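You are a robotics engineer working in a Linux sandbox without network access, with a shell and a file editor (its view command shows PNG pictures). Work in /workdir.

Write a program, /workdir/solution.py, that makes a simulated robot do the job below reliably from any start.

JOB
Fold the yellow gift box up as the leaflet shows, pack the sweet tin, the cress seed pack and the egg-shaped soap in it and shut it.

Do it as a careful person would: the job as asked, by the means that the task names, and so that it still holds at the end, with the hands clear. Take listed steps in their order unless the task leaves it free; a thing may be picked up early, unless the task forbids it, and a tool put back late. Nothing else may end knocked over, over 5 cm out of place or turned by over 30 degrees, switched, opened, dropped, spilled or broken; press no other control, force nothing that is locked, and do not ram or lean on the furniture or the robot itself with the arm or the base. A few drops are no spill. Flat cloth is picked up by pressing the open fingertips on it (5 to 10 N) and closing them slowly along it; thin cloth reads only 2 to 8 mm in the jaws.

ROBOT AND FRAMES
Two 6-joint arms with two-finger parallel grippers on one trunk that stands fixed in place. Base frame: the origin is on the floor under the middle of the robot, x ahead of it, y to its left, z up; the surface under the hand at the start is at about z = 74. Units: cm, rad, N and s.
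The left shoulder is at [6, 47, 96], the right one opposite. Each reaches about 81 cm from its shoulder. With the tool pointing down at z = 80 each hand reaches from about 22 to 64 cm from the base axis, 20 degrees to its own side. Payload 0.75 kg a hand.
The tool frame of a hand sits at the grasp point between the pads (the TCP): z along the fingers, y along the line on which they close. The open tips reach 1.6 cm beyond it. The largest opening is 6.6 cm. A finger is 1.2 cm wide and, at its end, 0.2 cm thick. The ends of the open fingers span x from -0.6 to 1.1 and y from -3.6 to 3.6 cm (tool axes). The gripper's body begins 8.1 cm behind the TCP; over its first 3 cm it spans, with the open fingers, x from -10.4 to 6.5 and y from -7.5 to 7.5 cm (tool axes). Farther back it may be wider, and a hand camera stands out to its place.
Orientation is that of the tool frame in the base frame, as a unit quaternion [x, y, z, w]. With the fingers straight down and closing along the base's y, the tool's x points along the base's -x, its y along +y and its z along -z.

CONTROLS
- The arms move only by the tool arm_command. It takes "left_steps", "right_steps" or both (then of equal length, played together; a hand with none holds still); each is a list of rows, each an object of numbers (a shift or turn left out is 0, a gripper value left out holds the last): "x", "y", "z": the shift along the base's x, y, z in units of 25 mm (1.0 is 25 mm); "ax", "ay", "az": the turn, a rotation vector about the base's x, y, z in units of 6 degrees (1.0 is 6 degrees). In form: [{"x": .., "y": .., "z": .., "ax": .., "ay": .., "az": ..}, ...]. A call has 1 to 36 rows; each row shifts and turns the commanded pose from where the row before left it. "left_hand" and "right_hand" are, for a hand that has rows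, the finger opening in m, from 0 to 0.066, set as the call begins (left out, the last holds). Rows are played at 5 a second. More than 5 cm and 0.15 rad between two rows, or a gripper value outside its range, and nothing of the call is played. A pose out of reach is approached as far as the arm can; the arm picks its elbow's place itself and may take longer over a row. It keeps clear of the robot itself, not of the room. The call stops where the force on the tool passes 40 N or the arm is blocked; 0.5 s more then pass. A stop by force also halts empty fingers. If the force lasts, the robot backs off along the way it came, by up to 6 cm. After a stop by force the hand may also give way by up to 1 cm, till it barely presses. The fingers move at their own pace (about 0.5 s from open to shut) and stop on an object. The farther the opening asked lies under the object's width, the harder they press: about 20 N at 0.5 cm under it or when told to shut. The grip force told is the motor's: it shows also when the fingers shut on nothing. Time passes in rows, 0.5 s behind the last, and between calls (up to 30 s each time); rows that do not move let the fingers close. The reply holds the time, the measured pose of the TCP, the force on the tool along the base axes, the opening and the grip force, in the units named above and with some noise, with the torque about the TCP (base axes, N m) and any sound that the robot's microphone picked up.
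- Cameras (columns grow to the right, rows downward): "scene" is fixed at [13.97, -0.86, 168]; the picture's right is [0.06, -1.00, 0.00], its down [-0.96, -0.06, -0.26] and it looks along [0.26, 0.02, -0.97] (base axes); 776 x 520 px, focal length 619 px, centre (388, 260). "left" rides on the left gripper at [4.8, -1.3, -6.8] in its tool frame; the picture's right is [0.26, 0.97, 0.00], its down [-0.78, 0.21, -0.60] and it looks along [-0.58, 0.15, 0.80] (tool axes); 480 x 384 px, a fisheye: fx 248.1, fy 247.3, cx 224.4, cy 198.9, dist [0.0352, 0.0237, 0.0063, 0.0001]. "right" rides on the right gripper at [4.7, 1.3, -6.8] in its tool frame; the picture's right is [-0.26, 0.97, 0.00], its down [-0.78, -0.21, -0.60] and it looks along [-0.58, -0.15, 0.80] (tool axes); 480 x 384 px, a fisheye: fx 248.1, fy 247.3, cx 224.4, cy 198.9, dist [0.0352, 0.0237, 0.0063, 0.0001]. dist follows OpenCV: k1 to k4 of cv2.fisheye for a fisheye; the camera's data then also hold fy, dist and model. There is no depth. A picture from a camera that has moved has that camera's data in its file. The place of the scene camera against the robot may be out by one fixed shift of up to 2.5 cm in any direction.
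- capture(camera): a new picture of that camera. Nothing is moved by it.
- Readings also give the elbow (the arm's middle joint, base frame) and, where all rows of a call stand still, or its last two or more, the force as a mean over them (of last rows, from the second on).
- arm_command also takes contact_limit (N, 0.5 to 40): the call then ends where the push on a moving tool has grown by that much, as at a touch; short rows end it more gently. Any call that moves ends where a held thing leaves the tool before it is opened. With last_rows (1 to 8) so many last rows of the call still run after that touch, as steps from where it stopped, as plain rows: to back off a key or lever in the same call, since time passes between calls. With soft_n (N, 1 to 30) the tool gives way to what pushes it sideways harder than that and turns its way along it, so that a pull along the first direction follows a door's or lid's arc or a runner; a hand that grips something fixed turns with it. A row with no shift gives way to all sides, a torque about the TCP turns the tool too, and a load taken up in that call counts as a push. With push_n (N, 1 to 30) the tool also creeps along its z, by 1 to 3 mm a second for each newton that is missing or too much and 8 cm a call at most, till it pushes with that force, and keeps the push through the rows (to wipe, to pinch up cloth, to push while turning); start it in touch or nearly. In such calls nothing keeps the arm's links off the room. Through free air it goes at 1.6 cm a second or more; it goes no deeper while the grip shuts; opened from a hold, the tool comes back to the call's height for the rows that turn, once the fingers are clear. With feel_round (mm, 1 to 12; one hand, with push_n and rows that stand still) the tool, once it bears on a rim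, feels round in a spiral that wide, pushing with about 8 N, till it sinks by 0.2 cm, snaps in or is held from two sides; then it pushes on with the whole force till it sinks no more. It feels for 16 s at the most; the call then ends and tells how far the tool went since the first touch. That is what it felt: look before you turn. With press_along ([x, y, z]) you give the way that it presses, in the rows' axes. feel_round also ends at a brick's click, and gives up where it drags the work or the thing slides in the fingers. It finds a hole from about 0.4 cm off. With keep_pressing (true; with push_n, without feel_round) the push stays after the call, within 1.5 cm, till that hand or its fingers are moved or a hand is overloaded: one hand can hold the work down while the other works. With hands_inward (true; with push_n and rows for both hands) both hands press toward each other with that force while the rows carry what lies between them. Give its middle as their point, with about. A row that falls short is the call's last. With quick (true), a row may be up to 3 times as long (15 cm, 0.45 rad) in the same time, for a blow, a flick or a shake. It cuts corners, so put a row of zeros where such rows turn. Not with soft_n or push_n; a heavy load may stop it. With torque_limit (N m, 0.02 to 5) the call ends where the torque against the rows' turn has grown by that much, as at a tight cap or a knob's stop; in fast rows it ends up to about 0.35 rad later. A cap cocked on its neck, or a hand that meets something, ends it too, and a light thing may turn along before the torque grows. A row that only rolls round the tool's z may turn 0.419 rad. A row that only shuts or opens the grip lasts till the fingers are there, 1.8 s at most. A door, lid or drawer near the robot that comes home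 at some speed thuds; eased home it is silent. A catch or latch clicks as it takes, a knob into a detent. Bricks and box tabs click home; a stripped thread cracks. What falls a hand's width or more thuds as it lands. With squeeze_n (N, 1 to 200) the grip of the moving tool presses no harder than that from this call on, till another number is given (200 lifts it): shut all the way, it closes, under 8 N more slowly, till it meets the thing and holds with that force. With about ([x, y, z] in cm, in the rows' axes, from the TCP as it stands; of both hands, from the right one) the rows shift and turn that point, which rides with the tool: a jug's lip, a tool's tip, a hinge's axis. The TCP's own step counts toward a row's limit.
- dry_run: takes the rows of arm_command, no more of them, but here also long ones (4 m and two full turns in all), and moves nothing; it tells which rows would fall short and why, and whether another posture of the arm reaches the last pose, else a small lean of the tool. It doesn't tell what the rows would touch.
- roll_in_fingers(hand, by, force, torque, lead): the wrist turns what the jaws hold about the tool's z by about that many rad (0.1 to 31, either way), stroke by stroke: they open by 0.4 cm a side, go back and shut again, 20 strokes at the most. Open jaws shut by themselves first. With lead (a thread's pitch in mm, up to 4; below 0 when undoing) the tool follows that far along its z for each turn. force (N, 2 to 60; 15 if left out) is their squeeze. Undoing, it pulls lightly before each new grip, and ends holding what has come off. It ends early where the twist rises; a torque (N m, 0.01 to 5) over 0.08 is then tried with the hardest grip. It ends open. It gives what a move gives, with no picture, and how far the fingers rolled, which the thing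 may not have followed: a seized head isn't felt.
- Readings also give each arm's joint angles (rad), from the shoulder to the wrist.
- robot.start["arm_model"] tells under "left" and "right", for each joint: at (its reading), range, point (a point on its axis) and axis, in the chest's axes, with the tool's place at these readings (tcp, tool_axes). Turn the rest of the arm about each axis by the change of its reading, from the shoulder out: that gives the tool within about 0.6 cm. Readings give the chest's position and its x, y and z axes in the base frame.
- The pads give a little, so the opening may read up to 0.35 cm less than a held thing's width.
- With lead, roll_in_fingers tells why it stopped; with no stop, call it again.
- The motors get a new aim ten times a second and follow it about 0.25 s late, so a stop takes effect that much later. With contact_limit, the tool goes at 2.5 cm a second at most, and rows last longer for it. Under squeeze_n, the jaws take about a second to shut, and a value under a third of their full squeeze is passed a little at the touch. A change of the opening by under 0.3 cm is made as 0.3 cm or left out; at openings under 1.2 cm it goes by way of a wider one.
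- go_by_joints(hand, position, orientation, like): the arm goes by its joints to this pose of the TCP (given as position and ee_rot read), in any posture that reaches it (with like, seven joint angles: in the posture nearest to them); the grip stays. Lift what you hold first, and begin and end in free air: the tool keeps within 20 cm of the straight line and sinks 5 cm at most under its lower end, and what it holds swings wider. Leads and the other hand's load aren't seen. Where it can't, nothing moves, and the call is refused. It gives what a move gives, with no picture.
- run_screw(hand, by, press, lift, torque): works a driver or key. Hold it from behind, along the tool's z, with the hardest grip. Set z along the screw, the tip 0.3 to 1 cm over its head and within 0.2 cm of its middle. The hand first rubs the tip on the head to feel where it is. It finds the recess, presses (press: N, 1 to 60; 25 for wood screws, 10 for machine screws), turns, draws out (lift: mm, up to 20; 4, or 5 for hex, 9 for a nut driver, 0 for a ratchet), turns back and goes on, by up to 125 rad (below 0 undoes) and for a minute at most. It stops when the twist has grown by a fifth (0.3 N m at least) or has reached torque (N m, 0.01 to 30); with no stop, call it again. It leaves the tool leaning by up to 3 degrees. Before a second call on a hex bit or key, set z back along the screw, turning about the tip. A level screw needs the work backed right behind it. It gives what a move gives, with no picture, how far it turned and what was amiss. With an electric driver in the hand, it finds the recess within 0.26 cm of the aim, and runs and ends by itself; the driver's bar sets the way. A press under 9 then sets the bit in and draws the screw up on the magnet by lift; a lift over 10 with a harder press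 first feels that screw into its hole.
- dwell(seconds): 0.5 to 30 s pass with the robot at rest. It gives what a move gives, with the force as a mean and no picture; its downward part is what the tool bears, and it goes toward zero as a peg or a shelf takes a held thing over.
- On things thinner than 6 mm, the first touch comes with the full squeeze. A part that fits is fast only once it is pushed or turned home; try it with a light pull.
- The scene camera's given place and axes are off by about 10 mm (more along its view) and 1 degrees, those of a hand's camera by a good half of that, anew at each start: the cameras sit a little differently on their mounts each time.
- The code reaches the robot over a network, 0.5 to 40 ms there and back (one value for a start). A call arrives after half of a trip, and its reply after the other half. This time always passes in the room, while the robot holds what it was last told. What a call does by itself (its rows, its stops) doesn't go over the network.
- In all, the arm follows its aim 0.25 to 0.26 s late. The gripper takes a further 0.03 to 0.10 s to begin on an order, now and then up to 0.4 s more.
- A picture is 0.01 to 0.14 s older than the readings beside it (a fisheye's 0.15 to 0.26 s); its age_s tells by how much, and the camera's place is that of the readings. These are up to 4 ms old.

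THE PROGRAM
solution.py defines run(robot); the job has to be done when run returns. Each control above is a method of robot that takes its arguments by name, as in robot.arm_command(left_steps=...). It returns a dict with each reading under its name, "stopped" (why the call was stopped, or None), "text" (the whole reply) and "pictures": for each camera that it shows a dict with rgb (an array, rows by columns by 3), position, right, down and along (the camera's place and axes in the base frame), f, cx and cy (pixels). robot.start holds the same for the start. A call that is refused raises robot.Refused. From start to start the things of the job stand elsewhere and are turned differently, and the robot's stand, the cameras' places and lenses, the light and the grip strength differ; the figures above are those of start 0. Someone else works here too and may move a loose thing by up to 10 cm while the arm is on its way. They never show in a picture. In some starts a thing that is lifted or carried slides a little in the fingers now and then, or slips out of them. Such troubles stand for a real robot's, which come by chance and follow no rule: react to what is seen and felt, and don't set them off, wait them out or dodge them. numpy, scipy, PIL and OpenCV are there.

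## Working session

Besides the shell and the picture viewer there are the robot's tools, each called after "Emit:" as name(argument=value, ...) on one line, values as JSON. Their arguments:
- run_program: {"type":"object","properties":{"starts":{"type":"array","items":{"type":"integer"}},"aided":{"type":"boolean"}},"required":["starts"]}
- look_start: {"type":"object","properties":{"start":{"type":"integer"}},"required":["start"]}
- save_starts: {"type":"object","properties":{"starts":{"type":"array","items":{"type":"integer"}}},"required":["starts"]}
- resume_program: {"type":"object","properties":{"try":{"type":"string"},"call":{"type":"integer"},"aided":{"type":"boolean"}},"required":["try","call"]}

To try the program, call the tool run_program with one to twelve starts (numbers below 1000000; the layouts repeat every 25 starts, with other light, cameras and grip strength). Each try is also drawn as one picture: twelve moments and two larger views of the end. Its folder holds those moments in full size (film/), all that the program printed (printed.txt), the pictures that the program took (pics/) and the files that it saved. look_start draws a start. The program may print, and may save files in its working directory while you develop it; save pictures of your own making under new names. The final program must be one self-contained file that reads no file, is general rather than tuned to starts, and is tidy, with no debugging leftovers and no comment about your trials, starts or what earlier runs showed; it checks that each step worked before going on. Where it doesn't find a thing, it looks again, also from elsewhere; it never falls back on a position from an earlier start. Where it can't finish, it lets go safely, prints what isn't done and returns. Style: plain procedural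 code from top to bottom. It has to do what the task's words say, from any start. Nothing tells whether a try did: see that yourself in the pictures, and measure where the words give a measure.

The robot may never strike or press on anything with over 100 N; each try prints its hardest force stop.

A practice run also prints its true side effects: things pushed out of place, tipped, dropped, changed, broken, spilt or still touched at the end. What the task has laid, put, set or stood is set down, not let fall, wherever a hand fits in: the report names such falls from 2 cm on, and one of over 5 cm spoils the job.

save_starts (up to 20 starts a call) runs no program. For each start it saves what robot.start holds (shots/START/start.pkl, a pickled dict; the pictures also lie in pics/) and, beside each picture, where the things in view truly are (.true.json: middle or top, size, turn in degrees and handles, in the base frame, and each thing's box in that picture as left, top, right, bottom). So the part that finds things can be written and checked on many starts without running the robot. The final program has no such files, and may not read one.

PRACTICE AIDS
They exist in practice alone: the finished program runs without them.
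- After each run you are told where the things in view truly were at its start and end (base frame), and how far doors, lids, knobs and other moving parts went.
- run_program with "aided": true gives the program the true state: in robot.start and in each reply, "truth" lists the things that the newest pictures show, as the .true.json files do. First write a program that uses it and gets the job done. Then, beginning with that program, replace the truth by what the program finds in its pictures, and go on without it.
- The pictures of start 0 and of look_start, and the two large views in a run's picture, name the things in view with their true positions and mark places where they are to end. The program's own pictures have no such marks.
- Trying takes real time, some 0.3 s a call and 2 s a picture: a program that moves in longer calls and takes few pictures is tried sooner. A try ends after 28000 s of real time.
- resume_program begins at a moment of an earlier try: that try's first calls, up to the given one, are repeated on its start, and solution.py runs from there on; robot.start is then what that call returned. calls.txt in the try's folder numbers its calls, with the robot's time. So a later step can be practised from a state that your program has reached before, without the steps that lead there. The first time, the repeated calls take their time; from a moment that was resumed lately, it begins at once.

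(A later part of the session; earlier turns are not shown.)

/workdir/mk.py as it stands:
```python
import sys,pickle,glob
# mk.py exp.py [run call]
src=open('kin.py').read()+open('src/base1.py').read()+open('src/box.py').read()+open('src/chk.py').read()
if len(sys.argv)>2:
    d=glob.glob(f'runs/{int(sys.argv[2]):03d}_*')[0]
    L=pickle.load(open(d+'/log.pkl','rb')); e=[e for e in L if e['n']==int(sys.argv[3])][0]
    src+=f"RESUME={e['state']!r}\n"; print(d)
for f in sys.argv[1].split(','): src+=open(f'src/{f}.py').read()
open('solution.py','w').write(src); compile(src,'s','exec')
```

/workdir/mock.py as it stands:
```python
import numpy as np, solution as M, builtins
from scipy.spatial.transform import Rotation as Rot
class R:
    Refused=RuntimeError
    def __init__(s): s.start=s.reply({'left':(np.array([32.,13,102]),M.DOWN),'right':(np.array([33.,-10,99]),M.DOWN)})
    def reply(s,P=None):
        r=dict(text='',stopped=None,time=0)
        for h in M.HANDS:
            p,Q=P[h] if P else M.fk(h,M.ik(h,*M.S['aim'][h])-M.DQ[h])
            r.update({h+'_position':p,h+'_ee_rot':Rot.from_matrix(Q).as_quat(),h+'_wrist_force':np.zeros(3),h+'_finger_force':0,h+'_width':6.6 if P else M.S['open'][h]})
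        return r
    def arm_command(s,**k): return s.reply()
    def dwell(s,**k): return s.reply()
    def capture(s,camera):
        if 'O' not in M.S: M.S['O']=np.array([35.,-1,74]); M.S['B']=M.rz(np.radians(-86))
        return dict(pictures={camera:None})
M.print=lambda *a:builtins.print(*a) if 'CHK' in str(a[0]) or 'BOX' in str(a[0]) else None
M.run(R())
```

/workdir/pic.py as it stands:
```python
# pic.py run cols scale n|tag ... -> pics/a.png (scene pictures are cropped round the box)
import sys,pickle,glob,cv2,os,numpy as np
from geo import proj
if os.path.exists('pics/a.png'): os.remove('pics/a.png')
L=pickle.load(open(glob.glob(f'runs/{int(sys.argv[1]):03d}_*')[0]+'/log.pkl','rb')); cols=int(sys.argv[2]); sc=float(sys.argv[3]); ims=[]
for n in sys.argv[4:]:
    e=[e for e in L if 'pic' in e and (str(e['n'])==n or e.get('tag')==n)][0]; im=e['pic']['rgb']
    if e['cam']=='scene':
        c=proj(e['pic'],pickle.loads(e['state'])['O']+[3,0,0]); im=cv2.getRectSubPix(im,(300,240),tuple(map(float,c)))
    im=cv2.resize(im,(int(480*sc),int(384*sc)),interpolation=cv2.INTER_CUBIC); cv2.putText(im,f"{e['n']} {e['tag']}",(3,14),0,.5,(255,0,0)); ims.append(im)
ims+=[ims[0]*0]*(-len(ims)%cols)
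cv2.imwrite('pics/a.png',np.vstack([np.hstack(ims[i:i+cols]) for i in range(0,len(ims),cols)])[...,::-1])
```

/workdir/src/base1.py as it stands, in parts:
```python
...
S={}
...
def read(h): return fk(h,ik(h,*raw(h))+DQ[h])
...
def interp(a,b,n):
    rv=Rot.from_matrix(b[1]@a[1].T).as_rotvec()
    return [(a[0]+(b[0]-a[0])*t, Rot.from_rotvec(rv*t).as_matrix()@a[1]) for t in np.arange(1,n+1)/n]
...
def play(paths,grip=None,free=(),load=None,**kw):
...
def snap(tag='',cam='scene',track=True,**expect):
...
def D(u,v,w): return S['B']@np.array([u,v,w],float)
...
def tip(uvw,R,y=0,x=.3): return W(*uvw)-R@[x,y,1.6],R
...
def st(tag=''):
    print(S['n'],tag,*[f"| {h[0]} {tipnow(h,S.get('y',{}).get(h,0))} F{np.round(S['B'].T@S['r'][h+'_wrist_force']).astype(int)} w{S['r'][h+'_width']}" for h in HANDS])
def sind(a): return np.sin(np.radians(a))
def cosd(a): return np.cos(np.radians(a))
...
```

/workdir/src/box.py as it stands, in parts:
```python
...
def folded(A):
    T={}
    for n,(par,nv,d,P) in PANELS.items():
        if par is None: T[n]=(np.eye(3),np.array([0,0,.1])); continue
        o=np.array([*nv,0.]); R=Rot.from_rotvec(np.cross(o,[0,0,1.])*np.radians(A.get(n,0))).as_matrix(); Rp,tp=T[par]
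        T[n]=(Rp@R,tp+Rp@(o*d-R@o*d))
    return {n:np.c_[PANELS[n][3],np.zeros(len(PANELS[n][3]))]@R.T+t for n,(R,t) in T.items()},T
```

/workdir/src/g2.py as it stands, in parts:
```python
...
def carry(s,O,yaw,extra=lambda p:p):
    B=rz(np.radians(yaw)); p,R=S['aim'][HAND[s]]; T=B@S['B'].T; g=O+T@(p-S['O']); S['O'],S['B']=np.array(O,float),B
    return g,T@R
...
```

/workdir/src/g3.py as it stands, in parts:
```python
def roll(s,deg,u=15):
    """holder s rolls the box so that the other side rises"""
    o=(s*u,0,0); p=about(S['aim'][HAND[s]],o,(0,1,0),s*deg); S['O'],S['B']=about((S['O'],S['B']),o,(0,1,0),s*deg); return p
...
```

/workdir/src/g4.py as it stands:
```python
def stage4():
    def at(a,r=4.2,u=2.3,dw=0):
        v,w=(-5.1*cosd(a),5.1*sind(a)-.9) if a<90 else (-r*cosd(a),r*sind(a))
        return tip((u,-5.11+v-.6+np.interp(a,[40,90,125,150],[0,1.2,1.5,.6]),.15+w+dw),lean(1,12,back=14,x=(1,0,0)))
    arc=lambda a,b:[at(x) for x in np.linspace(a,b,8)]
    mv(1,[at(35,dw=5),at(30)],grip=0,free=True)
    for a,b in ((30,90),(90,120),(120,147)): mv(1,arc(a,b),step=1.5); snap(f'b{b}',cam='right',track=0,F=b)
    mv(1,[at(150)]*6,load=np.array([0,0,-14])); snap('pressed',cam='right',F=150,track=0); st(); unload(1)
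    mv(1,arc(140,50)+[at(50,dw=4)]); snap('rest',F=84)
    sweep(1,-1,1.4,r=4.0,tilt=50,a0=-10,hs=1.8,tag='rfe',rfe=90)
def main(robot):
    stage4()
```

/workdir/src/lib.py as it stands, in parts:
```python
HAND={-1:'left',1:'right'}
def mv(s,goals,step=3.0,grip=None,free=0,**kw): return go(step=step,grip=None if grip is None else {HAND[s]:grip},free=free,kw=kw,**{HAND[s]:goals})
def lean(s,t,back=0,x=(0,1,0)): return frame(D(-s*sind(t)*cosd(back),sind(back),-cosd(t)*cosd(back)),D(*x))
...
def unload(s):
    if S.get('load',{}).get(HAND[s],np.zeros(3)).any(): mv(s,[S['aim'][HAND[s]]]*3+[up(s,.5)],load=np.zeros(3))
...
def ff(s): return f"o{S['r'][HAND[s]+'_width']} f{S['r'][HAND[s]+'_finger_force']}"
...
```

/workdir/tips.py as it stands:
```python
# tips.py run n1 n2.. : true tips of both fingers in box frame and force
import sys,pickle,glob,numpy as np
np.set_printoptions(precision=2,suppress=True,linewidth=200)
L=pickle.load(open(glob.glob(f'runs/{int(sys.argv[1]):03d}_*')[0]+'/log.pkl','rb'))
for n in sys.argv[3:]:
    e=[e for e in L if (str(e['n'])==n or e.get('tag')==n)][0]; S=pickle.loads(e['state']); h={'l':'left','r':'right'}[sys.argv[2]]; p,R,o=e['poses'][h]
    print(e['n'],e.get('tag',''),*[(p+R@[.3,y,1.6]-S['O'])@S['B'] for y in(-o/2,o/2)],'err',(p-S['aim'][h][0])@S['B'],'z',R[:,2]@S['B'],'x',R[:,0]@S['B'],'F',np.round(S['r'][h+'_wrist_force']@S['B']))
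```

```bash
cd /workdir
cat > src/g5.py <<'E'
def side(s,b=3.7,tiltback=0,rollu=15):
    h=HAND[s]; k='lr'[s>0]
    def at(al,rel,tilt,o,push=0):
        Rm,t=folded({k+'ow':al,k+'wt':rel/2,k+'iw':rel/2})[1][k+'iw']; c=Rm@[s*(14.25+b),0,-.1]+t
        R=lean(s,tilt,back=np.interp(tilt,[0,50],[tiltback,0]),x=(0,-1,0)); return tip(c-[s*push,0,0],R,o/2*np.sign(R[:,1]@D(-s,0,1)))
    mv(-s,roll(-s,7,rollu),step=.6,load=np.zeros(3)); snap('rolled',track=0)
    p=at(0,0,62,0); mv(s,[(p[0]+D(s*6,0,5),p[1]),(p[0]+D(s*3.5,0,-1.3),p[1])],grip=0,free=True)
    mv(s,[(p[0]+D(s*.6,0,-1.3),p[1])],step=1); snap('under',cam=h,track=0)
    P=[];Q=[]
    for i in range(7):
        Q.append(roll(-s,-1,rollu)); a=5*(i+1); p=at(a,0,62-i-1,0); f=1-(i+1)/9; P.append((p[0]+D(s*.6*f,0,-1.3*f),p[1]))
    play({h:P,HAND[-s]:Q}); snap('a35',cam=h,track=0,**{k+'ow':35})
    mv(-s,[S['aim'][HAND[-s]]]*2,load=np.array([0,0,-8]))
    mv(s,[at(a,0,55,6.2) for a in (52,60,70,80,90)],grip=6.2,step=1.5); snap('a90',track=0,**{k+'ow':90})
    mv(s,[at(90,r,np.interp(r,[0,90],[55,42]),6.2,.4) for r in np.linspace(0,90,8)],step=1.5); snap('r90',track=0,**{k+'wt':45,k+'iw':45})
    for r in (110,130,150,165,180):
        g=(180-r)/2; o=2*b*sind(g)+.6
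        mv(s,[at(90,r,g,o)],grip=o,step=1); snap(f'r{r} '+ff(s),cam=h,track=0,**{k+'wt':r/2,k+'iw':r/2})
    mv(s,[S['aim'][h]]*3,grip=0); snap('shut '+ff(s)); st()
def main(robot):
    mv(-1,carry(-1,[38,0,74],-85),step=1,load=np.zeros(3)); snap('turned')
    side(1,tiltback=30)
    p=S['aim']['right']; mv(1,[p]*3,grip=3); snap('open',cam='right'); snap('end')
E
python3 mk.py lib,g2,g3,g5 25 90 && python3 mock.py
```

```text
runs/025_start17
   CHK 93 {'l cube-table': 1.45}
   CHK 95 {'l cube-table': 1.45}
   CHK 96 {'l cube-table': 1.45}
   CHK 98 {'l cube-table': 1.48}
   CHK 100 {'l cube-table': 1.48}
   CHK 101 {'l cube-table': 1.48}
   CHK 103 {'l cube-table': 1.48}
   BOX r90 ['rd405-rlw:0.6']
   CHK 105 {'l cube-table': 1.48}
   BOX r110 o4.844465628997741 f0 ['rd405-rlw:0.5']
   CHK 107 {'l cube-table': 1.48}
   CHK 109 {'l cube-table': 1.48}
   CHK 111 {'l cube-table': 1.48}
   BOX r165 o1.5658938224283818 f0 ['rd405-tuck:0.2']
   CHK 113 {'l cube-table': 1.48}
   CHK 115 {'l cube-table': 1.48}
   CHK 117 {'l cube-table': 1.48}
```

```bash
cd /workdir && cat > src/g5.py <<'E'
def side(s,b=3.7,rollu=15):
    h=HAND[s]; k='lr'[s>0]
    def at(al,rel,tilt,o,bk=0,push=0):
        Rm,t=folded({k+'ow':al,k+'wt':rel/2,k+'iw':rel/2})[1][k+'iw']; c=Rm@[s*(14.25+b),-.3,-.1]+t
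        R=lean(s,tilt,back=bk,x=(0,-1,0)); return tip(c-[s*push,0,0],R,o/2*np.sign(R[:,1]@D(-s,0,1)))
    mv(-s,roll(-s,7,rollu),step=.6,load=np.zeros(3)); snap('rolled',track=0)
    p=at(0,0,62,0); mv(s,[(p[0]+D(s*6,0,5),p[1]),(p[0]+D(s*3.5,0,-1.3),p[1])],grip=0,free=True)
    mv(s,[(p[0]+D(s*.6,0,-1.3),p[1])],step=1); snap('under',cam=h,track=0)
    P=[];Q=[]
    for i in range(7):
        Q.append(roll(-s,-1,rollu)); a=5*(i+1); p=at(a,0,62-2*i-2,0); f=1-(i+1)/9; P.append((p[0]+D(s*.6*f,0,-1.3*f),p[1]))
    play({h:P,HAND[-s]:Q}); snap('a35',cam=h,track=0,**{k+'ow':35})
    mv(-s,[S['aim'][HAND[-s]]]*2,load=np.array([0,0,-8]))
    mv(s,[at(a,0,t,5) for a,t in ((50,46),(60,40),(70,32),(80,23),(90,15))],grip=5,step=1.5); snap('a90',track=0,**{k+'ow':90})
    for r0,r1 in((0,55),(55,110)):
        mv(s,[at(90,r,10,5,min(31,r*.6),.4) for r in np.linspace(r0,r1,6)],step=1.5); snap(f'r{r1}',track=0,**{k+'wt':r1/2,k+'iw':r1/2})
    for r in (125,145,163,180):
        o=b*sind(180-r)+.6
        mv(s,[at(90,r,min(10,(180-r)/3),o,31)],grip=o,step=1); snap(f'r{r} '+ff(s),cam=h,track=0,**{k+'wt':r/2,k+'iw':r/2})
    mv(s,[S['aim'][h]]*3,grip=0); snap('shut '+ff(s)); st()
def main(robot):
    mv(-1,carry(-1,[38,0,74],-85),step=1,load=np.zeros(3)); snap('turned')
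    side(1)
    p=S['aim']['right']; mv(1,[p]*3,grip=3); snap('open',cam='right'); snap('end')
E
python3 mk.py lib,g2,g3,g5 25 90 && python3 mock.py | grep -v "{'l cube-table': 1.4.}"
```

```text
runs/025_start17
```

Emit:
resume_program(try="025_start17", call=90, aided=true)

```text
start 17: the program ran to its end; ended at 146 s after 29 calls; force stops 0; side effects: gift box back is still touched; gift box right inner is still touched; picture: runs/026_start17/film.png
truly, at the start (base frame, cm): yellow gift box middle [36.4, -0.5, 74.1], turned -85.0 degrees; sweet tin middle [39.4, 26.7, 74.9], turned -29.0 degrees; yellow gift box inside top [36.8, -0.5, 74.2], turned -85.0 degrees; cress seed pack middle [31.3, 20.9, 74.9], turned 175.0 degrees; egg-shaped soap middle [64.7, -22.3, 74.9], turned 48.0 degrees; yellow gift box left inner wall middle [34.9, 16.2, 74.1], turned to -0.0 degrees (shut 90.0, open 0.0); yellow gift box left wall top middle [35.1, 13.5, 74.1], turned to -0.0 degrees (shut 90.0, open 0.0); yellow gift box left outer wall middle [35.4, 10.7, 74.1], turned to -0.0 degrees (shut 90.0, open 0.0); yellow gift box left front ear middle [27.9, 9.3, 74.1], turned to -0.0 degrees (shut 90.0, open 0.0); yellow gift box left back ear middle [42.9, 10.7, 74.1], turned to 0.0 degrees (shut 90.0, open 0.0); yellow gift box right front ear middle [29.8, -11.7, 74.1], turned to -0.0 degrees (shut 90.0, open 0.0); yellow gift box front wall middle [28.7, -1.2, 74.1], turned to 0.0 degrees (shut 90.0, open 0.0); yellow gift box right outer wall middle [37.4, -11.6, 74.1], turned to -0.0 degrees (shut 90.0, open 0.0); yellow gift box right wall top middle [37.6, -14.5, 74.1], turned to -0.0 degrees (shut 90.0, open 0.0); yellow gift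 box right inner wall middle [37.9, -17.2, 74.1], turned to -0.0 degrees (shut 90.0, open 0.0); yellow gift box left lid wing middle [50.9, 10.5, 74.1], turned to 0.0 degrees (shut 90.0, open 0.0)
truly, at the end (base frame, cm): yellow gift box middle [37.3, 0.3, 74.6], turned -85.0 degrees; sweet tin middle [39.4, 26.7, 74.9], turned -29.0 degrees; yellow gift box inside top [37.7, 0.4, 74.7], turned -85.0 degrees; cress seed pack middle [30.9, 21.6, 74.9], turned -177.0 degrees; egg-shaped soap middle [64.7, -22.3, 74.9], turned 48.0 degrees; yellow gift box right outer wall middle [38.0, -8.2, 77.6], turned to 89.1 degrees (shut 90.0, open 0.0); yellow gift box right inner wall middle [37.9, -7.1, 77.9], turned to 99.9 degrees (shut 90.0, open 0.0); yellow gift box right front ear middle [34.7, -8.2, 77.6], turned to 89.3 degrees (shut 90.0, open 0.0); yellow gift box right wall top middle [37.9, -7.9, 80.3], turned to 65.8 degrees (shut 90.0, open 0.0); yellow gift box left back ear middle [41.4, 11.4, 76.8], turned to 0.8 degrees (shut 90.0, open 0.0); yellow gift box right back ear middle [40.9, -7.6, 77.6], turned to 89.4 degrees (shut 90.0, open 0.0); yellow gift box left lid wing middle [41.4, 10.8, 84.7], turned to 0.2 degrees (shut 90.0, open 0.0); yellow gift box left outer wall middle [36.3, 11.5, 74.3], turned to 2.2 degrees (shut 90.0, open 0.0); yellow gift box back wall middle [42.4, 0.9, 77.4], turned to 88.6 degrees (shut 90.0, open 0.0); yellow gift box left wall top middle [36.0, 14.3, 74.3], turned to 1.3 degrees (shut 90.0, open 0.0); yellow gift box front wall middle [31.8, -0.1, 77.0], turned to 81.3 degrees (shut 90.0, open 0.0)
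truly, parts that move: yellow gift box left inner wall turns from 90 (shut) to 0 (open) degrees: -0 at the start, -0 to 2.2 on the way, 1.4 at the end; yellow gift box left wall top turns from 90 (shut) to 0 (open) degrees: -0 at the start, -0 to 2.6 on the way, 1.3 at the end; yellow gift box left outer wall turns from 90 (shut) to 0 (open) degrees: -0 at the start, -0.4 to 2.2 on the way, 2.2 at the end; yellow gift box left front ear turns from 90 (shut) to 0 (open) degrees: -0 at the start, -12.3 to 1.4 on the way, -3.1 at the end; yellow gift box left back ear turns from 90 (shut) to 0 (open) degrees: 0 at the start, 0 to 0.9 on the way, 0.8 at the end; yellow gift box right front ear turns from 90 (shut) to 0 (open) degrees: -0 at the start, -12.9 to 172 on the way, 89.3 at the end; yellow gift box front wall turns from 90 (shut) to 0 (open) degrees: 0 at the start, 0 to 148.5 on the way, 81.3 at the end; yellow gift box right outer wall turns from 90 (shut) to 0 (open) degrees: -0 at the start, -0 to 90.6 on the way, 89.1 at the end
92 turned (37.6, -0.2, 74.4, -85.0, 3) B=88
94 rolled (37.5, 0.0, 76.0, -86.0, 9) B=86 low=2 lwt=2
97 under (37.5, 0.1, 76.0, -85.0, 8) liw=2
99 a35 (37.7, 0.5, 75.2, -85.0, 5) B=88 liw=1 lwt=2 riw=15 row=6 rwt=16
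102 a90 (37.6, 0.6, 74.9, -85.0, 4) B=89 riw=8 row=74 rwt=12
104 r55 (37.6, 0.6, 74.8, -85.0, 4) riw=14 row=91 rwt=49
106 r110 (37.5, 0.6, 74.7, -85.0, 3) rfe=95 riw=50 rwt=74
108 r125 o3.67 f0.2 (37.5, 0.6, 74.7, -85.0, 3) rfe=90 riw=71 row=89 rwt=72
110 r145 o2.77 f0.3 (37.5, 0.5, 74.7, -85.0, 3) F=80 rbe=92 rfe=89 riw=89 rwt=70
112 r163 o1.7 f0.7 (37.5, 0.5, 74.7, -85.0, 3) rbe=89 riw=102 rwt=70
114 r180 o0.67 f2.0 (37.3, 0.3, 74.7, -85.0, 3) rfe=90 riw=110 rwt=70
116 shut o0.55 f32.8 (37.3, 0.3, 74.7, -85.0, 3) riw=109 rwt=71
116  | l [-6.69  5.05  3.4 ] F[1 0 1] w0.08 | r [ 8.28 -0.24  1.68] F[ 5 -5  4] w0.55
118 open (37.3, 0.3, 74.6, -85.0, 3) riw=100 row=89 rwt=66
119 end (37.3, 0.3, 74.6, -85.0, 3) 
..
```

```bash
cd /workdir
cat > src/g6.py <<'E'
def main(robot):
    p=S['aim']['right']
    for f in (12,24):
        mv(1,[p]*6,load=np.array([0,0,-f])); snap(f'f{f}',cam='right',track=0,rwt=0); st()
    unload(1); mv(1,[p]*3,grip=1.5); mv(1,[(p[0]+[0,0,1.2],p[1])]); mv(1,[S['aim']['right']]*6,grip=0,squeeze_n=8); snap('soft '+ff(1),cam='right',track=0,rwt=0)
    for f in (12,24):
        mv(1,[p]*6,load=np.array([0,0,-f])); snap(f'f{f}',cam='right',track=0,rwt=0); st()
    unload(1); mv(1,[p]*3,grip=3); snap('open',cam='right'); snap('end')
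E
python3 mk.py lib,g2,g3,g6 26 116
```

```text
runs/026_start17
```

Emit:
resume_program(try="026_start17", call=116, aided=true)

```text
start 17: the program ran to its end; ended at 160 s after 17 calls; force stops 0; side effects: gift box back is still touched; gift box right inner is still touched; picture: runs/027_start17/film.png
truly, at the start (base frame, cm): yellow gift box middle [36.4, -0.5, 74.1], turned -85.0 degrees; sweet tin middle [39.4, 26.7, 74.9], turned -29.0 degrees; yellow gift box inside top [36.8, -0.5, 74.2], turned -85.0 degrees; cress seed pack middle [31.3, 20.9, 74.9], turned 175.0 degrees; egg-shaped soap middle [64.7, -22.3, 74.9], turned 48.0 degrees; yellow gift box left inner wall middle [34.9, 16.2, 74.1], turned to -0.0 degrees (shut 90.0, open 0.0); yellow gift box left wall top middle [35.1, 13.5, 74.1], turned to -0.0 degrees (shut 90.0, open 0.0); yellow gift box left outer wall middle [35.4, 10.7, 74.1], turned to -0.0 degrees (shut 90.0, open 0.0); yellow gift box left front ear middle [27.9, 9.3, 74.1], turned to -0.0 degrees (shut 90.0, open 0.0); yellow gift box left back ear middle [42.9, 10.7, 74.1], turned to 0.0 degrees (shut 90.0, open 0.0); yellow gift box right front ear middle [29.8, -11.7, 74.1], turned to -0.0 degrees (shut 90.0, open 0.0); yellow gift box front wall middle [28.7, -1.2, 74.1], turned to 0.0 degrees (shut 90.0, open 0.0); yellow gift box right outer wall middle [37.4, -11.6, 74.1], turned to -0.0 degrees (shut 90.0, open 0.0); yellow gift box right wall top middle [37.6, -14.5, 74.1], turned to -0.0 degrees (shut 90.0, open 0.0); yellow gift box right inner wall middle [37.9, -17.2, 74.1], turned to -0.0 degrees (shut 90.0, open 0.0); yellow gift box left lid wing middle [50.9, 10.5, 74.1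], turned to 0.0 degrees (shut 90.0, open 0.0)
truly, at the end (base frame, cm): yellow gift box middle [37.0, 0.3, 74.3], turned -85.0 degrees; sweet tin middle [39.4, 26.7, 74.9], turned -29.0 degrees; yellow gift box inside top [37.4, 0.4, 74.4], turned -85.0 degrees; cress seed pack middle [30.9, 21.6, 74.9], turned -177.0 degrees; egg-shaped soap middle [64.7, -22.3, 74.9], turned 48.0 degrees; yellow gift box right outer wall middle [37.6, -8.3, 76.8], turned to 89.3 degrees (shut 90.0, open 0.0); yellow gift box right inner wall middle [37.6, -7.5, 77.1], turned to 104.2 degrees (shut 90.0, open 0.0); yellow gift box right front ear middle [34.3, -8.3, 76.9], turned to 89.3 degrees (shut 90.0, open 0.0); yellow gift box left back ear middle [41.2, 11.2, 77.0], turned to 0.8 degrees (shut 90.0, open 0.0); yellow gift box right wall top middle [37.6, -8.1, 79.5], turned to 66.7 degrees (shut 90.0, open 0.0); yellow gift box right back ear middle [40.5, -7.8, 76.7], turned to 89.4 degrees (shut 90.0, open 0.0); yellow gift box left lid wing middle [41.3, 10.2, 84.9], turned to 0.2 degrees (shut 90.0, open 0.0); yellow gift box left outer wall middle [36.1, 11.5, 74.5], turned to 0.5 degrees (shut 90.0, open 0.0); yellow gift box back wall middle [42.1, 0.7, 77.0], turned to 89.2 degrees (shut 90.0, open 0.0); yellow gift box left wall top middle [35.8, 14.3, 74.5], turned to 1.2 degrees (shut 90.0, open 0.0); yellow gift box right lid wing middle [42.8, -9.0, 84.6], turned to 0.4 degrees (shut 90.0, open 0.0)
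truly, parts that move: yellow gift box left inner wall turns from 90 (shut) to 0 (open) degrees: -0 at the start, -0 to 2.2 on the way, 1.4 at the end; yellow gift box left wall top turns from 90 (shut) to 0 (open) degrees: -0 at the start, -0 to 2.6 on the way, 1.2 at the end; yellow gift box left outer wall turns from 90 (shut) to 0 (open) degrees: -0 at the start, -0.1 to 2.2 on the way, 0.5 at the end; yellow gift box left front ear turns from 90 (shut) to 0 (open) degrees: -0 at the start, -3.1 to -0 on the way, -3.1 at the end; yellow gift box left back ear turns from 90 (shut) to 0 (open) degrees: 0 at the start, 0 to 0.9 on the way, 0.8 at the end; yellow gift box right front ear turns from 90 (shut) to 0 (open) degrees: -0 at the start, -0 to 95.1 on the way, 89.3 at the end; yellow gift box front wall turns from 90 (shut) to 0 (open) degrees: 0 at the start, 0 to 82.4 on the way, 82.4 at the end; yellow gift box right outer wall turns from 90 (shut) to 0 (open) degrees: -0 at the start, -0 to 90.6 on the way, 89.3 at the end
118 f12 (37.1, 0.2, 74.3, -84.0, 1) low=1 riw=108 rwt=73
118  | l [-6.53  4.76  3.34] F[3 0 1] w0.08 | r [ 8.37 -0.47  0.97] F[-2 -1  6] w0.53
120 f24 (37.0, 0.2, 74.2, -85.0, 1) rwt=73
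120  | l [-6.49  4.68  3.3 ] F[4 0 0] w0.08 | r [ 8.42 -0.61  0.74] F[ 0 -1 13] w0.53
125 soft o0.59 f10.3 (36.8, 0.1, 74.3, -85.0, 2) B=88 riw=114 rwt=66
127 f12 (36.9, 0.3, 74.3, -85.0, 1) B=90 riw=111 rwt=70
127  | l [-6.5   4.69  3.29] F[2 0 0] w0.08 | r [ 8.31 -0.41  1.31] F[ 4 -4 12] w0.61
129 f24 (36.9, 0.3, 74.3, -85.0, 1) riw=107 rwt=73
129  | l [-6.49  4.67  3.29] F[3 0 0] w0.08 | r [ 8.32 -0.49  0.6 ] F[-3  1 11] w0.61
132 open (37.0, 0.3, 74.3, -85.0, 1) B=89 riw=104 row=89 rwt=67
133 end (37.0, 0.3, 74.3, -85.0, 1) 
..
```

```bash
cd /workdir && cat > src/g5.py <<'E'
def side(s,rollu=15,rolldeg=5):
    h=HAND[s]; k='lr'[s>0]
    def at(al,rel,tilt,o,bk=0,push=0,b=3.7):
        wt=min(rel*.7,max(90,rel/2))
        Rm,t=folded({k+'ow':al,k+'wt':wt,k+'iw':rel-wt})[1][k+'iw']; c=Rm@[s*(14.25+b),-.3,-.1]+t
        R=lean(s,tilt,back=bk,x=(0,-1,0)); return tip(c-[s*push,0,0],R,o/2*np.sign(R[:,1]@D(-s,0,1)))
    R=lean(s,56,x=(0,-1,0)); P=[tip((s*23,-.3,7),R),tip((s*21,-.3,1),R),tip((s*17.7,-.3,1),R)]
    mv(-s,roll(-s,rolldeg,rollu),step=.6,load=np.zeros(3)); snap('rolled',track=0)
    mv(s,P[:2],grip=0,free=True); mv(s,P[2],step=1); snap('under',cam=h,track=0)
    mv(-s,roll(-s,-rolldeg,rollu),step=.6); mv(-s,[S['aim'][HAND[-s]]]*4,load=np.array([0,0,-15])); snap('down',track=0)
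    P=[]
    for a in np.linspace(17,40,5):
        R=lean(s,56-(a-17)/3,x=(0,-1,0)); P.append(tip((s*(8.56+10.7*cosd(a)-np.interp(a,[17,40],[1.1,.8])),-.3,10.7*sind(a)-1.8),R))
    mv(s,P); snap('a40',cam=h,track=0,**{k+'ow':40})
    mv(s,[at(a,0,t,5,b=2.8) for a,t in ((55,46),(62,42),(70,35),(80,27),(90,20))],grip=5,step=1.5); snap('a90',track=0,**{k+'ow':90})
    B=lambda r:np.interp(r,[0,40,180],[1.8,1.6,3.8])
    for r0,r1 in((0,55),(55,100)):
        mv(s,[at(90,r,np.interp(r,[0,50],[20,12]),5,min(31,r*.6),.5,B(r)) for r in np.linspace(r0,r1,6)],step=1.5); snap(f'r{r1}',track=0,**{k+'wt':r1/2,k+'iw':r1/2})
    for r in (110,130,150,165,180):
        o=B(r)*sind(180-r)+.6
        mv(s,[at(90,r,min(12,(180-r)/3),o,31,0,B(r))],grip=o,step=1); snap(f'r{r} '+ff(s),cam=h,track=0,**{k+'wt':r/2,k+'iw':r/2})
    mv(s,[S['aim'][h]]*3,grip=0); snap('shut '+ff(s)); st()
def main(robot):
    side(1)
    p=S['aim']['right']; mv(1,[p]*3,grip=3); snap('open',cam='right'); snap('end')
E
python3 mk.py lib,g2,g3,g5 26 92 && python3 mock.py | grep -v "{'l cube-table': 1.4.}"
```

```text
runs/026_start17
   CHK 95 {'r rail-table': -0.13}
   CHK 96 {'r rail-table': -0.13}
   CHK 98 {'r rail-table': -0.13}
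   CHK 99 {'r rail-table': -0.13}
   CHK 101 {'r rail-table': 0.2}
```

Emit:
resume_program(try="026_start17", call=92, aided=true)

```text
start 17: the program ran to its end; ended at 150 s after 31 calls; force stops 3, the hardest at 40 N; side effects: gift box back is still touched; gift box right roll is still touched; gift box right inner is still touched; picture: runs/028_start17/film.png
truly, at the start (base frame, cm): yellow gift box middle [36.4, -0.5, 74.1], turned -85.0 degrees; sweet tin middle [39.4, 26.7, 74.9], turned -29.0 degrees; yellow gift box inside top [36.8, -0.5, 74.2], turned -85.0 degrees; cress seed pack middle [31.3, 20.9, 74.9], turned 175.0 degrees; egg-shaped soap middle [64.7, -22.3, 74.9], turned 48.0 degrees; yellow gift box left inner wall middle [34.9, 16.2, 74.1], turned to -0.0 degrees (shut 90.0, open 0.0); yellow gift box left wall top middle [35.1, 13.5, 74.1], turned to -0.0 degrees (shut 90.0, open 0.0); yellow gift box left outer wall middle [35.4, 10.7, 74.1], turned to -0.0 degrees (shut 90.0, open 0.0); yellow gift box left front ear middle [27.9, 9.3, 74.1], turned to -0.0 degrees (shut 90.0, open 0.0); yellow gift box left back ear middle [42.9, 10.7, 74.1], turned to 0.0 degrees (shut 90.0, open 0.0); yellow gift box right front ear middle [29.8, -11.7, 74.1], turned to -0.0 degrees (shut 90.0, open 0.0); yellow gift box front wall middle [28.7, -1.2, 74.1], turned to 0.0 degrees (shut 90.0, open 0.0); yellow gift box right outer wall middle [37.4, -11.6, 74.1], turned to -0.0 degrees (shut 90.0, open 0.0); yellow gift box right wall top middle [37.6, -14.5, 74.1], turned to -0.0 degrees (shut 90.0, open 0.0); yellow gift box right inner wall middle [37.9, -17.2, 74.1], turned to -0.0 degrees (shut 90.0, open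 0.0); yellow gift box left lid wing middle [50.9, 10.5, 74.1], turned to 0.0 degrees (shut 90.0, open 0.0)
truly, at the end (base frame, cm): yellow gift box middle [38.8, 0.9, 74.1], turned -84.0 degrees; sweet tin middle [39.4, 26.7, 74.9], turned -29.0 degrees; yellow gift box inside top [39.2, 1.0, 74.2], turned -84.0 degrees; cress seed pack middle [30.9, 21.6, 74.9], turned -177.0 degrees; egg-shaped soap middle [64.7, -22.3, 74.9], turned 48.0 degrees; yellow gift box right inner wall middle [39.4, -4.9, 79.2], turned to 8.1 degrees (shut 90.0, open 0.0); yellow gift box right wall top middle [39.7, -7.7, 79.3], turned to 88.0 degrees (shut 90.0, open 0.0); yellow gift box left back ear middle [42.8, 11.9, 76.6], turned to 0.8 degrees (shut 90.0, open 0.0); yellow gift box right outer wall middle [39.7, -7.8, 76.7], turned to 86.4 degrees (shut 90.0, open 0.0); yellow gift box right front ear middle [36.4, -7.8, 76.8], turned to 88.7 degrees (shut 90.0, open 0.0); yellow gift box right back ear middle [42.5, -6.9, 76.5], turned to 94.7 degrees (shut 90.0, open 0.0); yellow gift box left lid wing middle [42.8, 11.0, 84.5], turned to 0.2 degrees (shut 90.0, open 0.0); yellow gift box right lid wing middle [44.7, -8.2, 84.4], turned to 0.4 degrees (shut 90.0, open 0.0); yellow gift box left outer wall middle [37.7, 12.1, 74.2], turned to 0.8 degrees (shut 90.0, open 0.0); yellow gift box back wall middle [43.9, 1.4, 76.7], turned to 90.7 degrees (shut 90.0, open 0.0); yellow gift box left wall top middle [37.4, 14.9, 74.2], turned to 1.2 degrees (shut 90.0, open 0.0)
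truly, parts that move: yellow gift box left inner wall turns from 90 (shut) to 0 (open) degrees: -0 at the start, -0 to 1.2 on the way, 1.2 at the end; yellow gift box left wall top turns from 90 (shut) to 0 (open) degrees: -0 at the start, -0 to 1.4 on the way, 1.2 at the end; yellow gift box left outer wall turns from 90 (shut) to 0 (open) degrees: -0 at the start, -0.1 to 2.2 on the way, 0.8 at the end; yellow gift box left front ear turns from 90 (shut) to 0 (open) degrees: -0 at the start, -3.1 to -0 on the way, -3.1 at the end; yellow gift box left back ear turns from 90 (shut) to 0 (open) degrees: 0 at the start, 0 to 0.9 on the way, 0.8 at the end; yellow gift box right front ear turns from 90 (shut) to 0 (open) degrees: -0 at the start, -0 to 105.5 on the way, 88.7 at the end; yellow gift box front wall turns from 90 (shut) to 0 (open) degrees: 0 at the start, 0 to 0 on the way, 0 at the end; yellow gift box right outer wall turns from 90 (shut) to 0 (open) degrees: -0 at the start, -0 to 91.2 on the way, 86.4 at the end
94 rolled (37.5, 0.0, 75.6, -86.0, 7) B=86 low=2
97 under (37.6, 0.0, 75.5, -85.0, 7) 
100 down (37.8, 0.2, 74.1, -86.0, 0) B=90 low=1 riw=4 row=6 rwt=4
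102 a40 (37.7, 0.3, 74.1, -87.0, 0) riw=15 row=13 rwt=27
104 a90 (37.7, 0.3, 74.1, -86.0, 0) riw=15 row=57
106 r55 (37.8, 0.2, 74.1, -86.0, 0) riw=12 rwt=90
108 r100 (37.9, 0.3, 74.1, -86.0, 0) rfe=100 riw=2 row=73 rwt=96
110 r110 o3.21 f1.2 (37.9, 0.3, 74.1, -86.0, 0) rbe=117 rfe=106 riw=2 row=91 rwt=81
  >> 111 ['stopped in row 2 (right hand): the force on the tool passed its limit at 40 N (the readings are from after the stop); the commanded pose is now the measured one']
112 r130 o2.94 f0.5 (38.2, 0.5, 74.1, -85.0, 0) rbe=124 rfe=99 riw=2 rwt=74
  >> 113 ['stopped in row 4 (right hand): the force on the tool passed its limit at 40 N (the readings are from after the stop); the commanded pose is now the measured one']
114 r150 o2.25 f0.6 (38.5, 0.7, 74.1, -85.0, 0) rbe=115 rfe=98 riw=4 rwt=74
  >> 115 ['stopped in row 5 (right hand): the force on the tool passed its limit at 40 N (the readings are from after the stop); the commanded pose is now the measured one']
116 r165 o1.6 f1.5 (38.8, 0.9, 74.1, -85.0, 0) rbe=116 riw=6 rwt=76
118 r180 o0.61 f0.6 (38.9, 1.0, 74.1, -84.0, 0) rbe=107 riw=8 rwt=81
120 shut o0.0 f25.2 (39.0, 1.1, 74.1, -84.0, 0) rbe=117 riw=9 rwt=85
120  | l [-6.48  5.11  2.94] F[-1  1  1] w0.08 | r [ 7.83 -0.34  5.64] F[11 -7 34] w0.0
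122 open (38.8, 0.9, 74.1, -84.0, 0) rbe=95 rfe=89 riw=8 row=86 rwt=88
123 end (38.8, 0.9, 74.1, -84.0, 0) 
..
```

```bash
cd /workdir && python3 tips.py 28 r 97 100 102 104 106 108; python3 tips.py 26 r 97 99 102 104 106 108 110; python3 pic.py 28 3 .8 97 102 110
```

```text
97 under [18.67  0.59 -1.78] [18.67  0.59 -1.78] err [1.02 0.85 0.07] z [-0.88  0.03 -0.48] x [-0.03 -1.    0.  ] F [10. -7. 12.]
100 down [18.61  0.65  1.13] [18.61  0.65  1.13] err [0.93 0.91 0.13] z [-0.83  0.02 -0.55] x [-0.03 -1.   -0.  ] F [ 9. -5. 11.]
102 a40 [16.2  -0.23  4.9 ] [16.2  -0.23  4.9 ] err [ 0.25  0.07 -0.19] z [-0.75 -0.   -0.66] x [-0. -1.  0.] F [ 3. -2. -6.]
104 a90 [13.47 -0.08  6.72] [ 8.82 -0.05  8.44] err [ 0.14  0.24 -0.15] z [-0.35 -0.   -0.94] x [-0. -1.  0.] F [ 7. -8.  2.]
106 r55 [11.27 -0.33  5.68] [ 6.44 -0.28  6.71] err [ 0.1  0.  -0.1] z [-0.18  0.51 -0.84] x [-0.11 -0.86 -0.5 ] F [-1.  2.  4.]
108 r100 [9.49 0.02 5.43] [ 4.62 -0.02  6.5 ] err [-0.46  0.27  1.34] z [-0.19  0.53 -0.83] x [-0.11 -0.85 -0.52] F [ 11. -11.  22.]
97 under [18.51 -0.43 -1.48] [18.51 -0.43 -1.48] err [-0.03 -0.12 -0.19] z [-0.88 -0.   -0.47] x [ 0. -1. -0.] F [ 3. -7.  4.]
99 a35 [16.71 -0.16  4.87] [16.71 -0.16  4.87] err [ 0.27  0.14 -0.25] z [-0.75  0.   -0.67] x [-0. -1.  0.] F [ 4. -0. -5.]
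102 a90 [13.65 -0.14  8.13] [ 8.88 -0.17  9.42] err [ 0.19  0.14 -0.07] z [-0.26  0.   -0.96] x [ 0.   -1.   -0.01] F [ 8. -8.  1.]
104 r55 [10.23  0.01  7.09] [5.4  0.06 7.96] err [0.39 0.34 0.02] z [-0.15  0.51 -0.85] x [-0.1  -0.86 -0.5 ] F [0. 1. 5.]
106 r110 [ 8.92 -0.27  3.71] [ 4.05 -0.29  4.63] err [-0.21  0.02  0.19] z [-0.16  0.52 -0.84] x [-0.09 -0.86 -0.51] F [-0.  0.  4.]
108 r125 o3.67 f0.2 [ 8.44 -0.41  2.9 ] [ 4.83 -0.41  3.56] err [-0.19 -0.11  0.05] z [-0.15  0.51 -0.84] x [-0.09 -0.86 -0.51] F [ 0. -2.  4.]
110 r145 o2.77 f0.3 [ 8.33 -0.34  1.92] [ 5.6  -0.36  2.41] err [-0.26 -0.05 -0.08] z [-0.16  0.52 -0.84] x [-0.08 -0.86 -0.51] F [-2.  0.  5.]
```

View /workdir/pics/a.png

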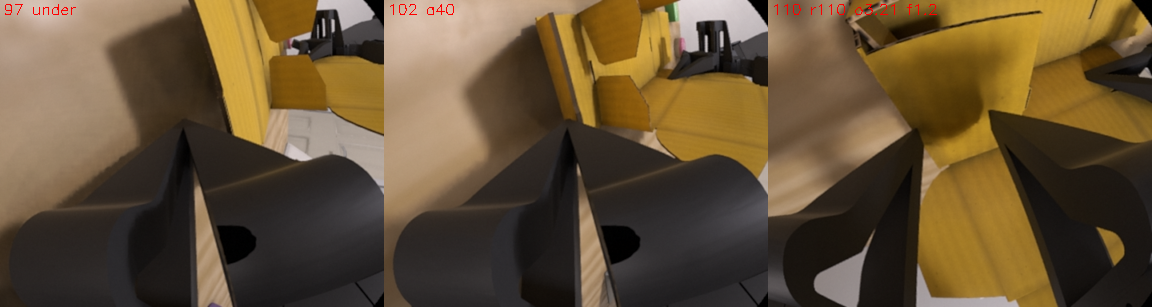

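```bash
cd /workdir && python3 - <<'E'
s=open('src/g5.py').read()
s=s.replace("rolldeg=5","rolldeg=7").replace("R=lean(s,56,x=(0,-1,0)); P=[tip((s*23,-.3,7),R),tip((s*21,-.3,1),R),tip((s*17.7,-.3,1),R)]","R=lean(s,49,x=(0,-1,0)); P=[tip((s*23,-.3,7),R),tip((s*21,-.3,1.3),R),tip((s*17.9,-.3,1.3),R)]")
a=s.index("    P=[]\n"); b=s.index("    for r0,r1")
s=s[:a]+'''    R=lean(s,49,x=(0,-1,0))
    def edge(a,o): return tip((s*(8.56+10.65*cosd(a)-.85),-.3,10.65*sind(a)-2.05),R,o/2*np.sign(R[2,1]))
    mv(s,[edge(a,0) for a in (19,26,33)]); snap('a33',cam=h,track=0,**{k+'ow':33})
    mv(s,[edge(a,5) for a in (47,47,54,61)],grip=5); snap('a61',cam=h,track=0,**{k+'ow':60})
    mv(s,[at(a,20,t,5,b=2.9) for a,t in ((60,45),(70,37),(80,28),(90,20))],step=1.5); snap('a90',track=0,**{k+'ow':90})
    B=lambda r:np.interp(r,[20,100,180],[2.9,3.5,4.3])
'''+s[b:]
s=s.replace("((0,55),(55,100))","((20,55),(55,100))").replace("np.interp(r,[0,50],[20,12]),5,min(31,r*.6)","np.interp(r,[20,50],[20,12]),5,min(31,(r-20)*.8)").replace("(110,130,150,165,180)","(115,132,150,165,180)")
open('src/g5.py','w').write(s)
E
python3 mk.py lib,g2,g3,g5 26 92 && python3 mock.py | grep -v "{'l cube-table': 1.4.}"
```

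```text
runs/026_start17
```

Emit:
resume_program(try="026_start17", call=92, aided=true)

```text
start 17: the program ran to its end; ended at 149 s after 33 calls; force stops 0; side effects: gift box back is still touched; gift box right inner is still touched; picture: runs/029_start17/film.png
truly, at the start (base frame, cm): yellow gift box middle [36.4, -0.5, 74.1], turned -85.0 degrees; sweet tin middle [39.4, 26.7, 74.9], turned -29.0 degrees; yellow gift box inside top [36.8, -0.5, 74.2], turned -85.0 degrees; cress seed pack middle [31.3, 20.9, 74.9], turned 175.0 degrees; egg-shaped soap middle [64.7, -22.3, 74.9], turned 48.0 degrees; yellow gift box left inner wall middle [34.9, 16.2, 74.1], turned to -0.0 degrees (shut 90.0, open 0.0); yellow gift box left wall top middle [35.1, 13.5, 74.1], turned to -0.0 degrees (shut 90.0, open 0.0); yellow gift box left outer wall middle [35.4, 10.7, 74.1], turned to -0.0 degrees (shut 90.0, open 0.0); yellow gift box left front ear middle [27.9, 9.3, 74.1], turned to -0.0 degrees (shut 90.0, open 0.0); yellow gift box left back ear middle [42.9, 10.7, 74.1], turned to 0.0 degrees (shut 90.0, open 0.0); yellow gift box right front ear middle [29.8, -11.7, 74.1], turned to -0.0 degrees (shut 90.0, open 0.0); yellow gift box front wall middle [28.7, -1.2, 74.1], turned to 0.0 degrees (shut 90.0, open 0.0); yellow gift box right outer wall middle [37.4, -11.6, 74.1], turned to -0.0 degrees (shut 90.0, open 0.0); yellow gift box right wall top middle [37.6, -14.5, 74.1], turned to -0.0 degrees (shut 90.0, open 0.0); yellow gift box right inner wall middle [37.9, -17.2, 74.1], turned to -0.0 degrees (shut 90.0, open 0.0); yellow gift box left lid wing middle [50.9, 10.5, 74.1], turned to 0.0 degrees (shut 90.0, open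 0.0)
truly, at the end (base frame, cm): yellow gift box middle [37.9, 0.3, 74.1], turned -86.0 degrees; sweet tin middle [39.4, 26.7, 74.9], turned -29.0 degrees; yellow gift box inside top [38.3, 0.3, 74.2], turned -86.0 degrees; cress seed pack middle [30.9, 21.6, 74.9], turned -177.0 degrees; egg-shaped soap middle [64.7, -22.3, 74.9], turned 48.0 degrees; yellow gift box right outer wall middle [38.6, -8.3, 76.7], turned to 89.0 degrees (shut 90.0, open 0.0); yellow gift box right inner wall middle [38.5, -7.2, 77.1], turned to 97.8 degrees (shut 90.0, open 0.0); yellow gift box right front ear middle [35.3, -8.3, 76.8], turned to 89.2 degrees (shut 90.0, open 0.0); yellow gift box right wall top middle [38.6, -8.2, 79.4], turned to 66.9 degrees (shut 90.0, open 0.0); yellow gift box left back ear middle [42.1, 11.2, 76.5], turned to 0.8 degrees (shut 90.0, open 0.0); yellow gift box right back ear middle [41.4, -7.9, 76.5], turned to 89.4 degrees (shut 90.0, open 0.0); yellow gift box left lid wing middle [42.2, 10.3, 84.4], turned to 0.2 degrees (shut 90.0, open 0.0); yellow gift box left outer wall middle [37.1, 11.4, 74.1], turned to 0.9 degrees (shut 90.0, open 0.0); yellow gift box back wall middle [43.0, 0.6, 76.7], turned to 90.7 degrees (shut 90.0, open 0.0); yellow gift box left wall top middle [36.8, 14.2, 74.2], turned to 1.3 degrees (shut 90.0, open 0.0); yellow gift box front wall middle [32.5, -0.2, 76.6], turned to 81.9 degrees (shut 90.0, open 0.0)
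truly, parts that move: yellow gift box left inner wall turns from 90 (shut) to 0 (open) degrees: -0 at the start, -0 to 2.2 on the way, 1.3 at the end; yellow gift box left wall top turns from 90 (shut) to 0 (open) degrees: -0 at the start, -0 to 2.6 on the way, 1.3 at the end; yellow gift box left outer wall turns from 90 (shut) to 0 (open) degrees: -0 at the start, -0.1 to 2.2 on the way, 0.9 at the end; yellow gift box left front ear turns from 90 (shut) to 0 (open) degrees: -0 at the start, -3.1 to -0 on the way, -3.1 at the end; yellow gift box left back ear turns from 90 (shut) to 0 (open) degrees: 0 at the start, 0 to 0.9 on the way, 0.8 at the end; yellow gift box right front ear turns from 90 (shut) to 0 (open) degrees: -0 at the start, -0 to 96.2 on the way, 89.2 at the end; yellow gift box front wall turns from 90 (shut) to 0 (open) degrees: 0 at the start, 0 to 81.9 on the way, 81.9 at the end; yellow gift box right outer wall turns from 90 (shut) to 0 (open) degrees: -0 at the start, -0 to 90.6 on the way, 89 at the end
94 rolled (37.5, 0.0, 76.0, -86.0, 9) B=86 low=2 lwt=2
97 under (37.5, 0.1, 76.0, -85.0, 8) liw=2
100 down (37.8, 0.2, 74.1, -86.0, 0) B=90 liw=1 low=1 lwt=1 riw=7 row=9 rwt=7
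102 a33 (37.9, 0.2, 74.1, -86.0, 0) riw=9 row=21 rwt=10
104 a61 (37.9, 0.2, 74.1, -86.0, 0) riw=7 row=51 rwt=9
106 a90 (37.9, 0.2, 74.1, -86.0, 0) riw=7 row=91
108 r55 (37.9, 0.2, 74.1, -86.0, 0) riw=12 rwt=46
110 r100 (37.9, 0.2, 74.1, -86.0, 0) rfe=95 riw=27 rwt=74
112 r115 o3.97 f0.9 (37.9, 0.2, 74.1, -86.0, 0) rfe=96 riw=37 rwt=76
114 r132 o3.28 f0.0 (37.9, 0.2, 74.1, -86.0, 0) rfe=94 riw=64 rwt=74
116 r150 o2.58 f0.0 (37.9, 0.2, 74.1, -86.0, 0) F=81 rfe=91 riw=83 row=89 rwt=73
118 r165 o1.7 f0.1 (37.9, 0.2, 74.1, -86.0, 0) rbe=90 rfe=89 riw=95 rwt=74
120 r180 o0.65 f1.3 (37.9, 0.3, 74.1, -86.0, 0) rbe=90 rfe=90 riw=107 row=90 rwt=73
122 shut o0.53 f32.7 (37.9, 0.3, 74.1, -86.0, 0) 
122  | l [-6.55  5.06  2.96] F[-2  0  6] w0.08 | r [ 8.36 -0.51  1.25] F[ 6 -4  5] w0.53
124 open (37.9, 0.3, 74.1, -86.0, 0) riw=98 row=89 rwt=67
125 end (37.9, 0.3, 74.1, -86.0, 0) 
..
```

```bash
cd /workdir
python3 - <<'E'
s=open('src/g4.py').read()
s=s.replace("mv(1,[at(150)]*6,load=np.array([0,0,-14]))","mv(1,[at(152)]*20,load=np.array([0,0,-26]))").replace("a0=-10","a0=-35")
open('src/g4.py','w').write(s)
E
cat > src/g7.py <<'E'
def main(robot):
    stage4(); snap('F',cam='right',F=90)
    mv(-1,carry(-1,[38,0,74],-85),step=1,load=np.zeros(3)); snap('turned')
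    side(1)
    p=S['aim']['right']; mv(1,[p]*3,grip=3); snap('open',cam='right'); snap('end')
E
python3 mk.py lib,g2,g3,g4,g5,g7 24 67 && python3 mock.py | grep -v "{'l cube-table': 1.4.}"
```

```text
runs/024_start17
   CHK 68 {'r rail-trunk': 1.87}
   CHK 69 {'r rail-trunk': 1.87}
```

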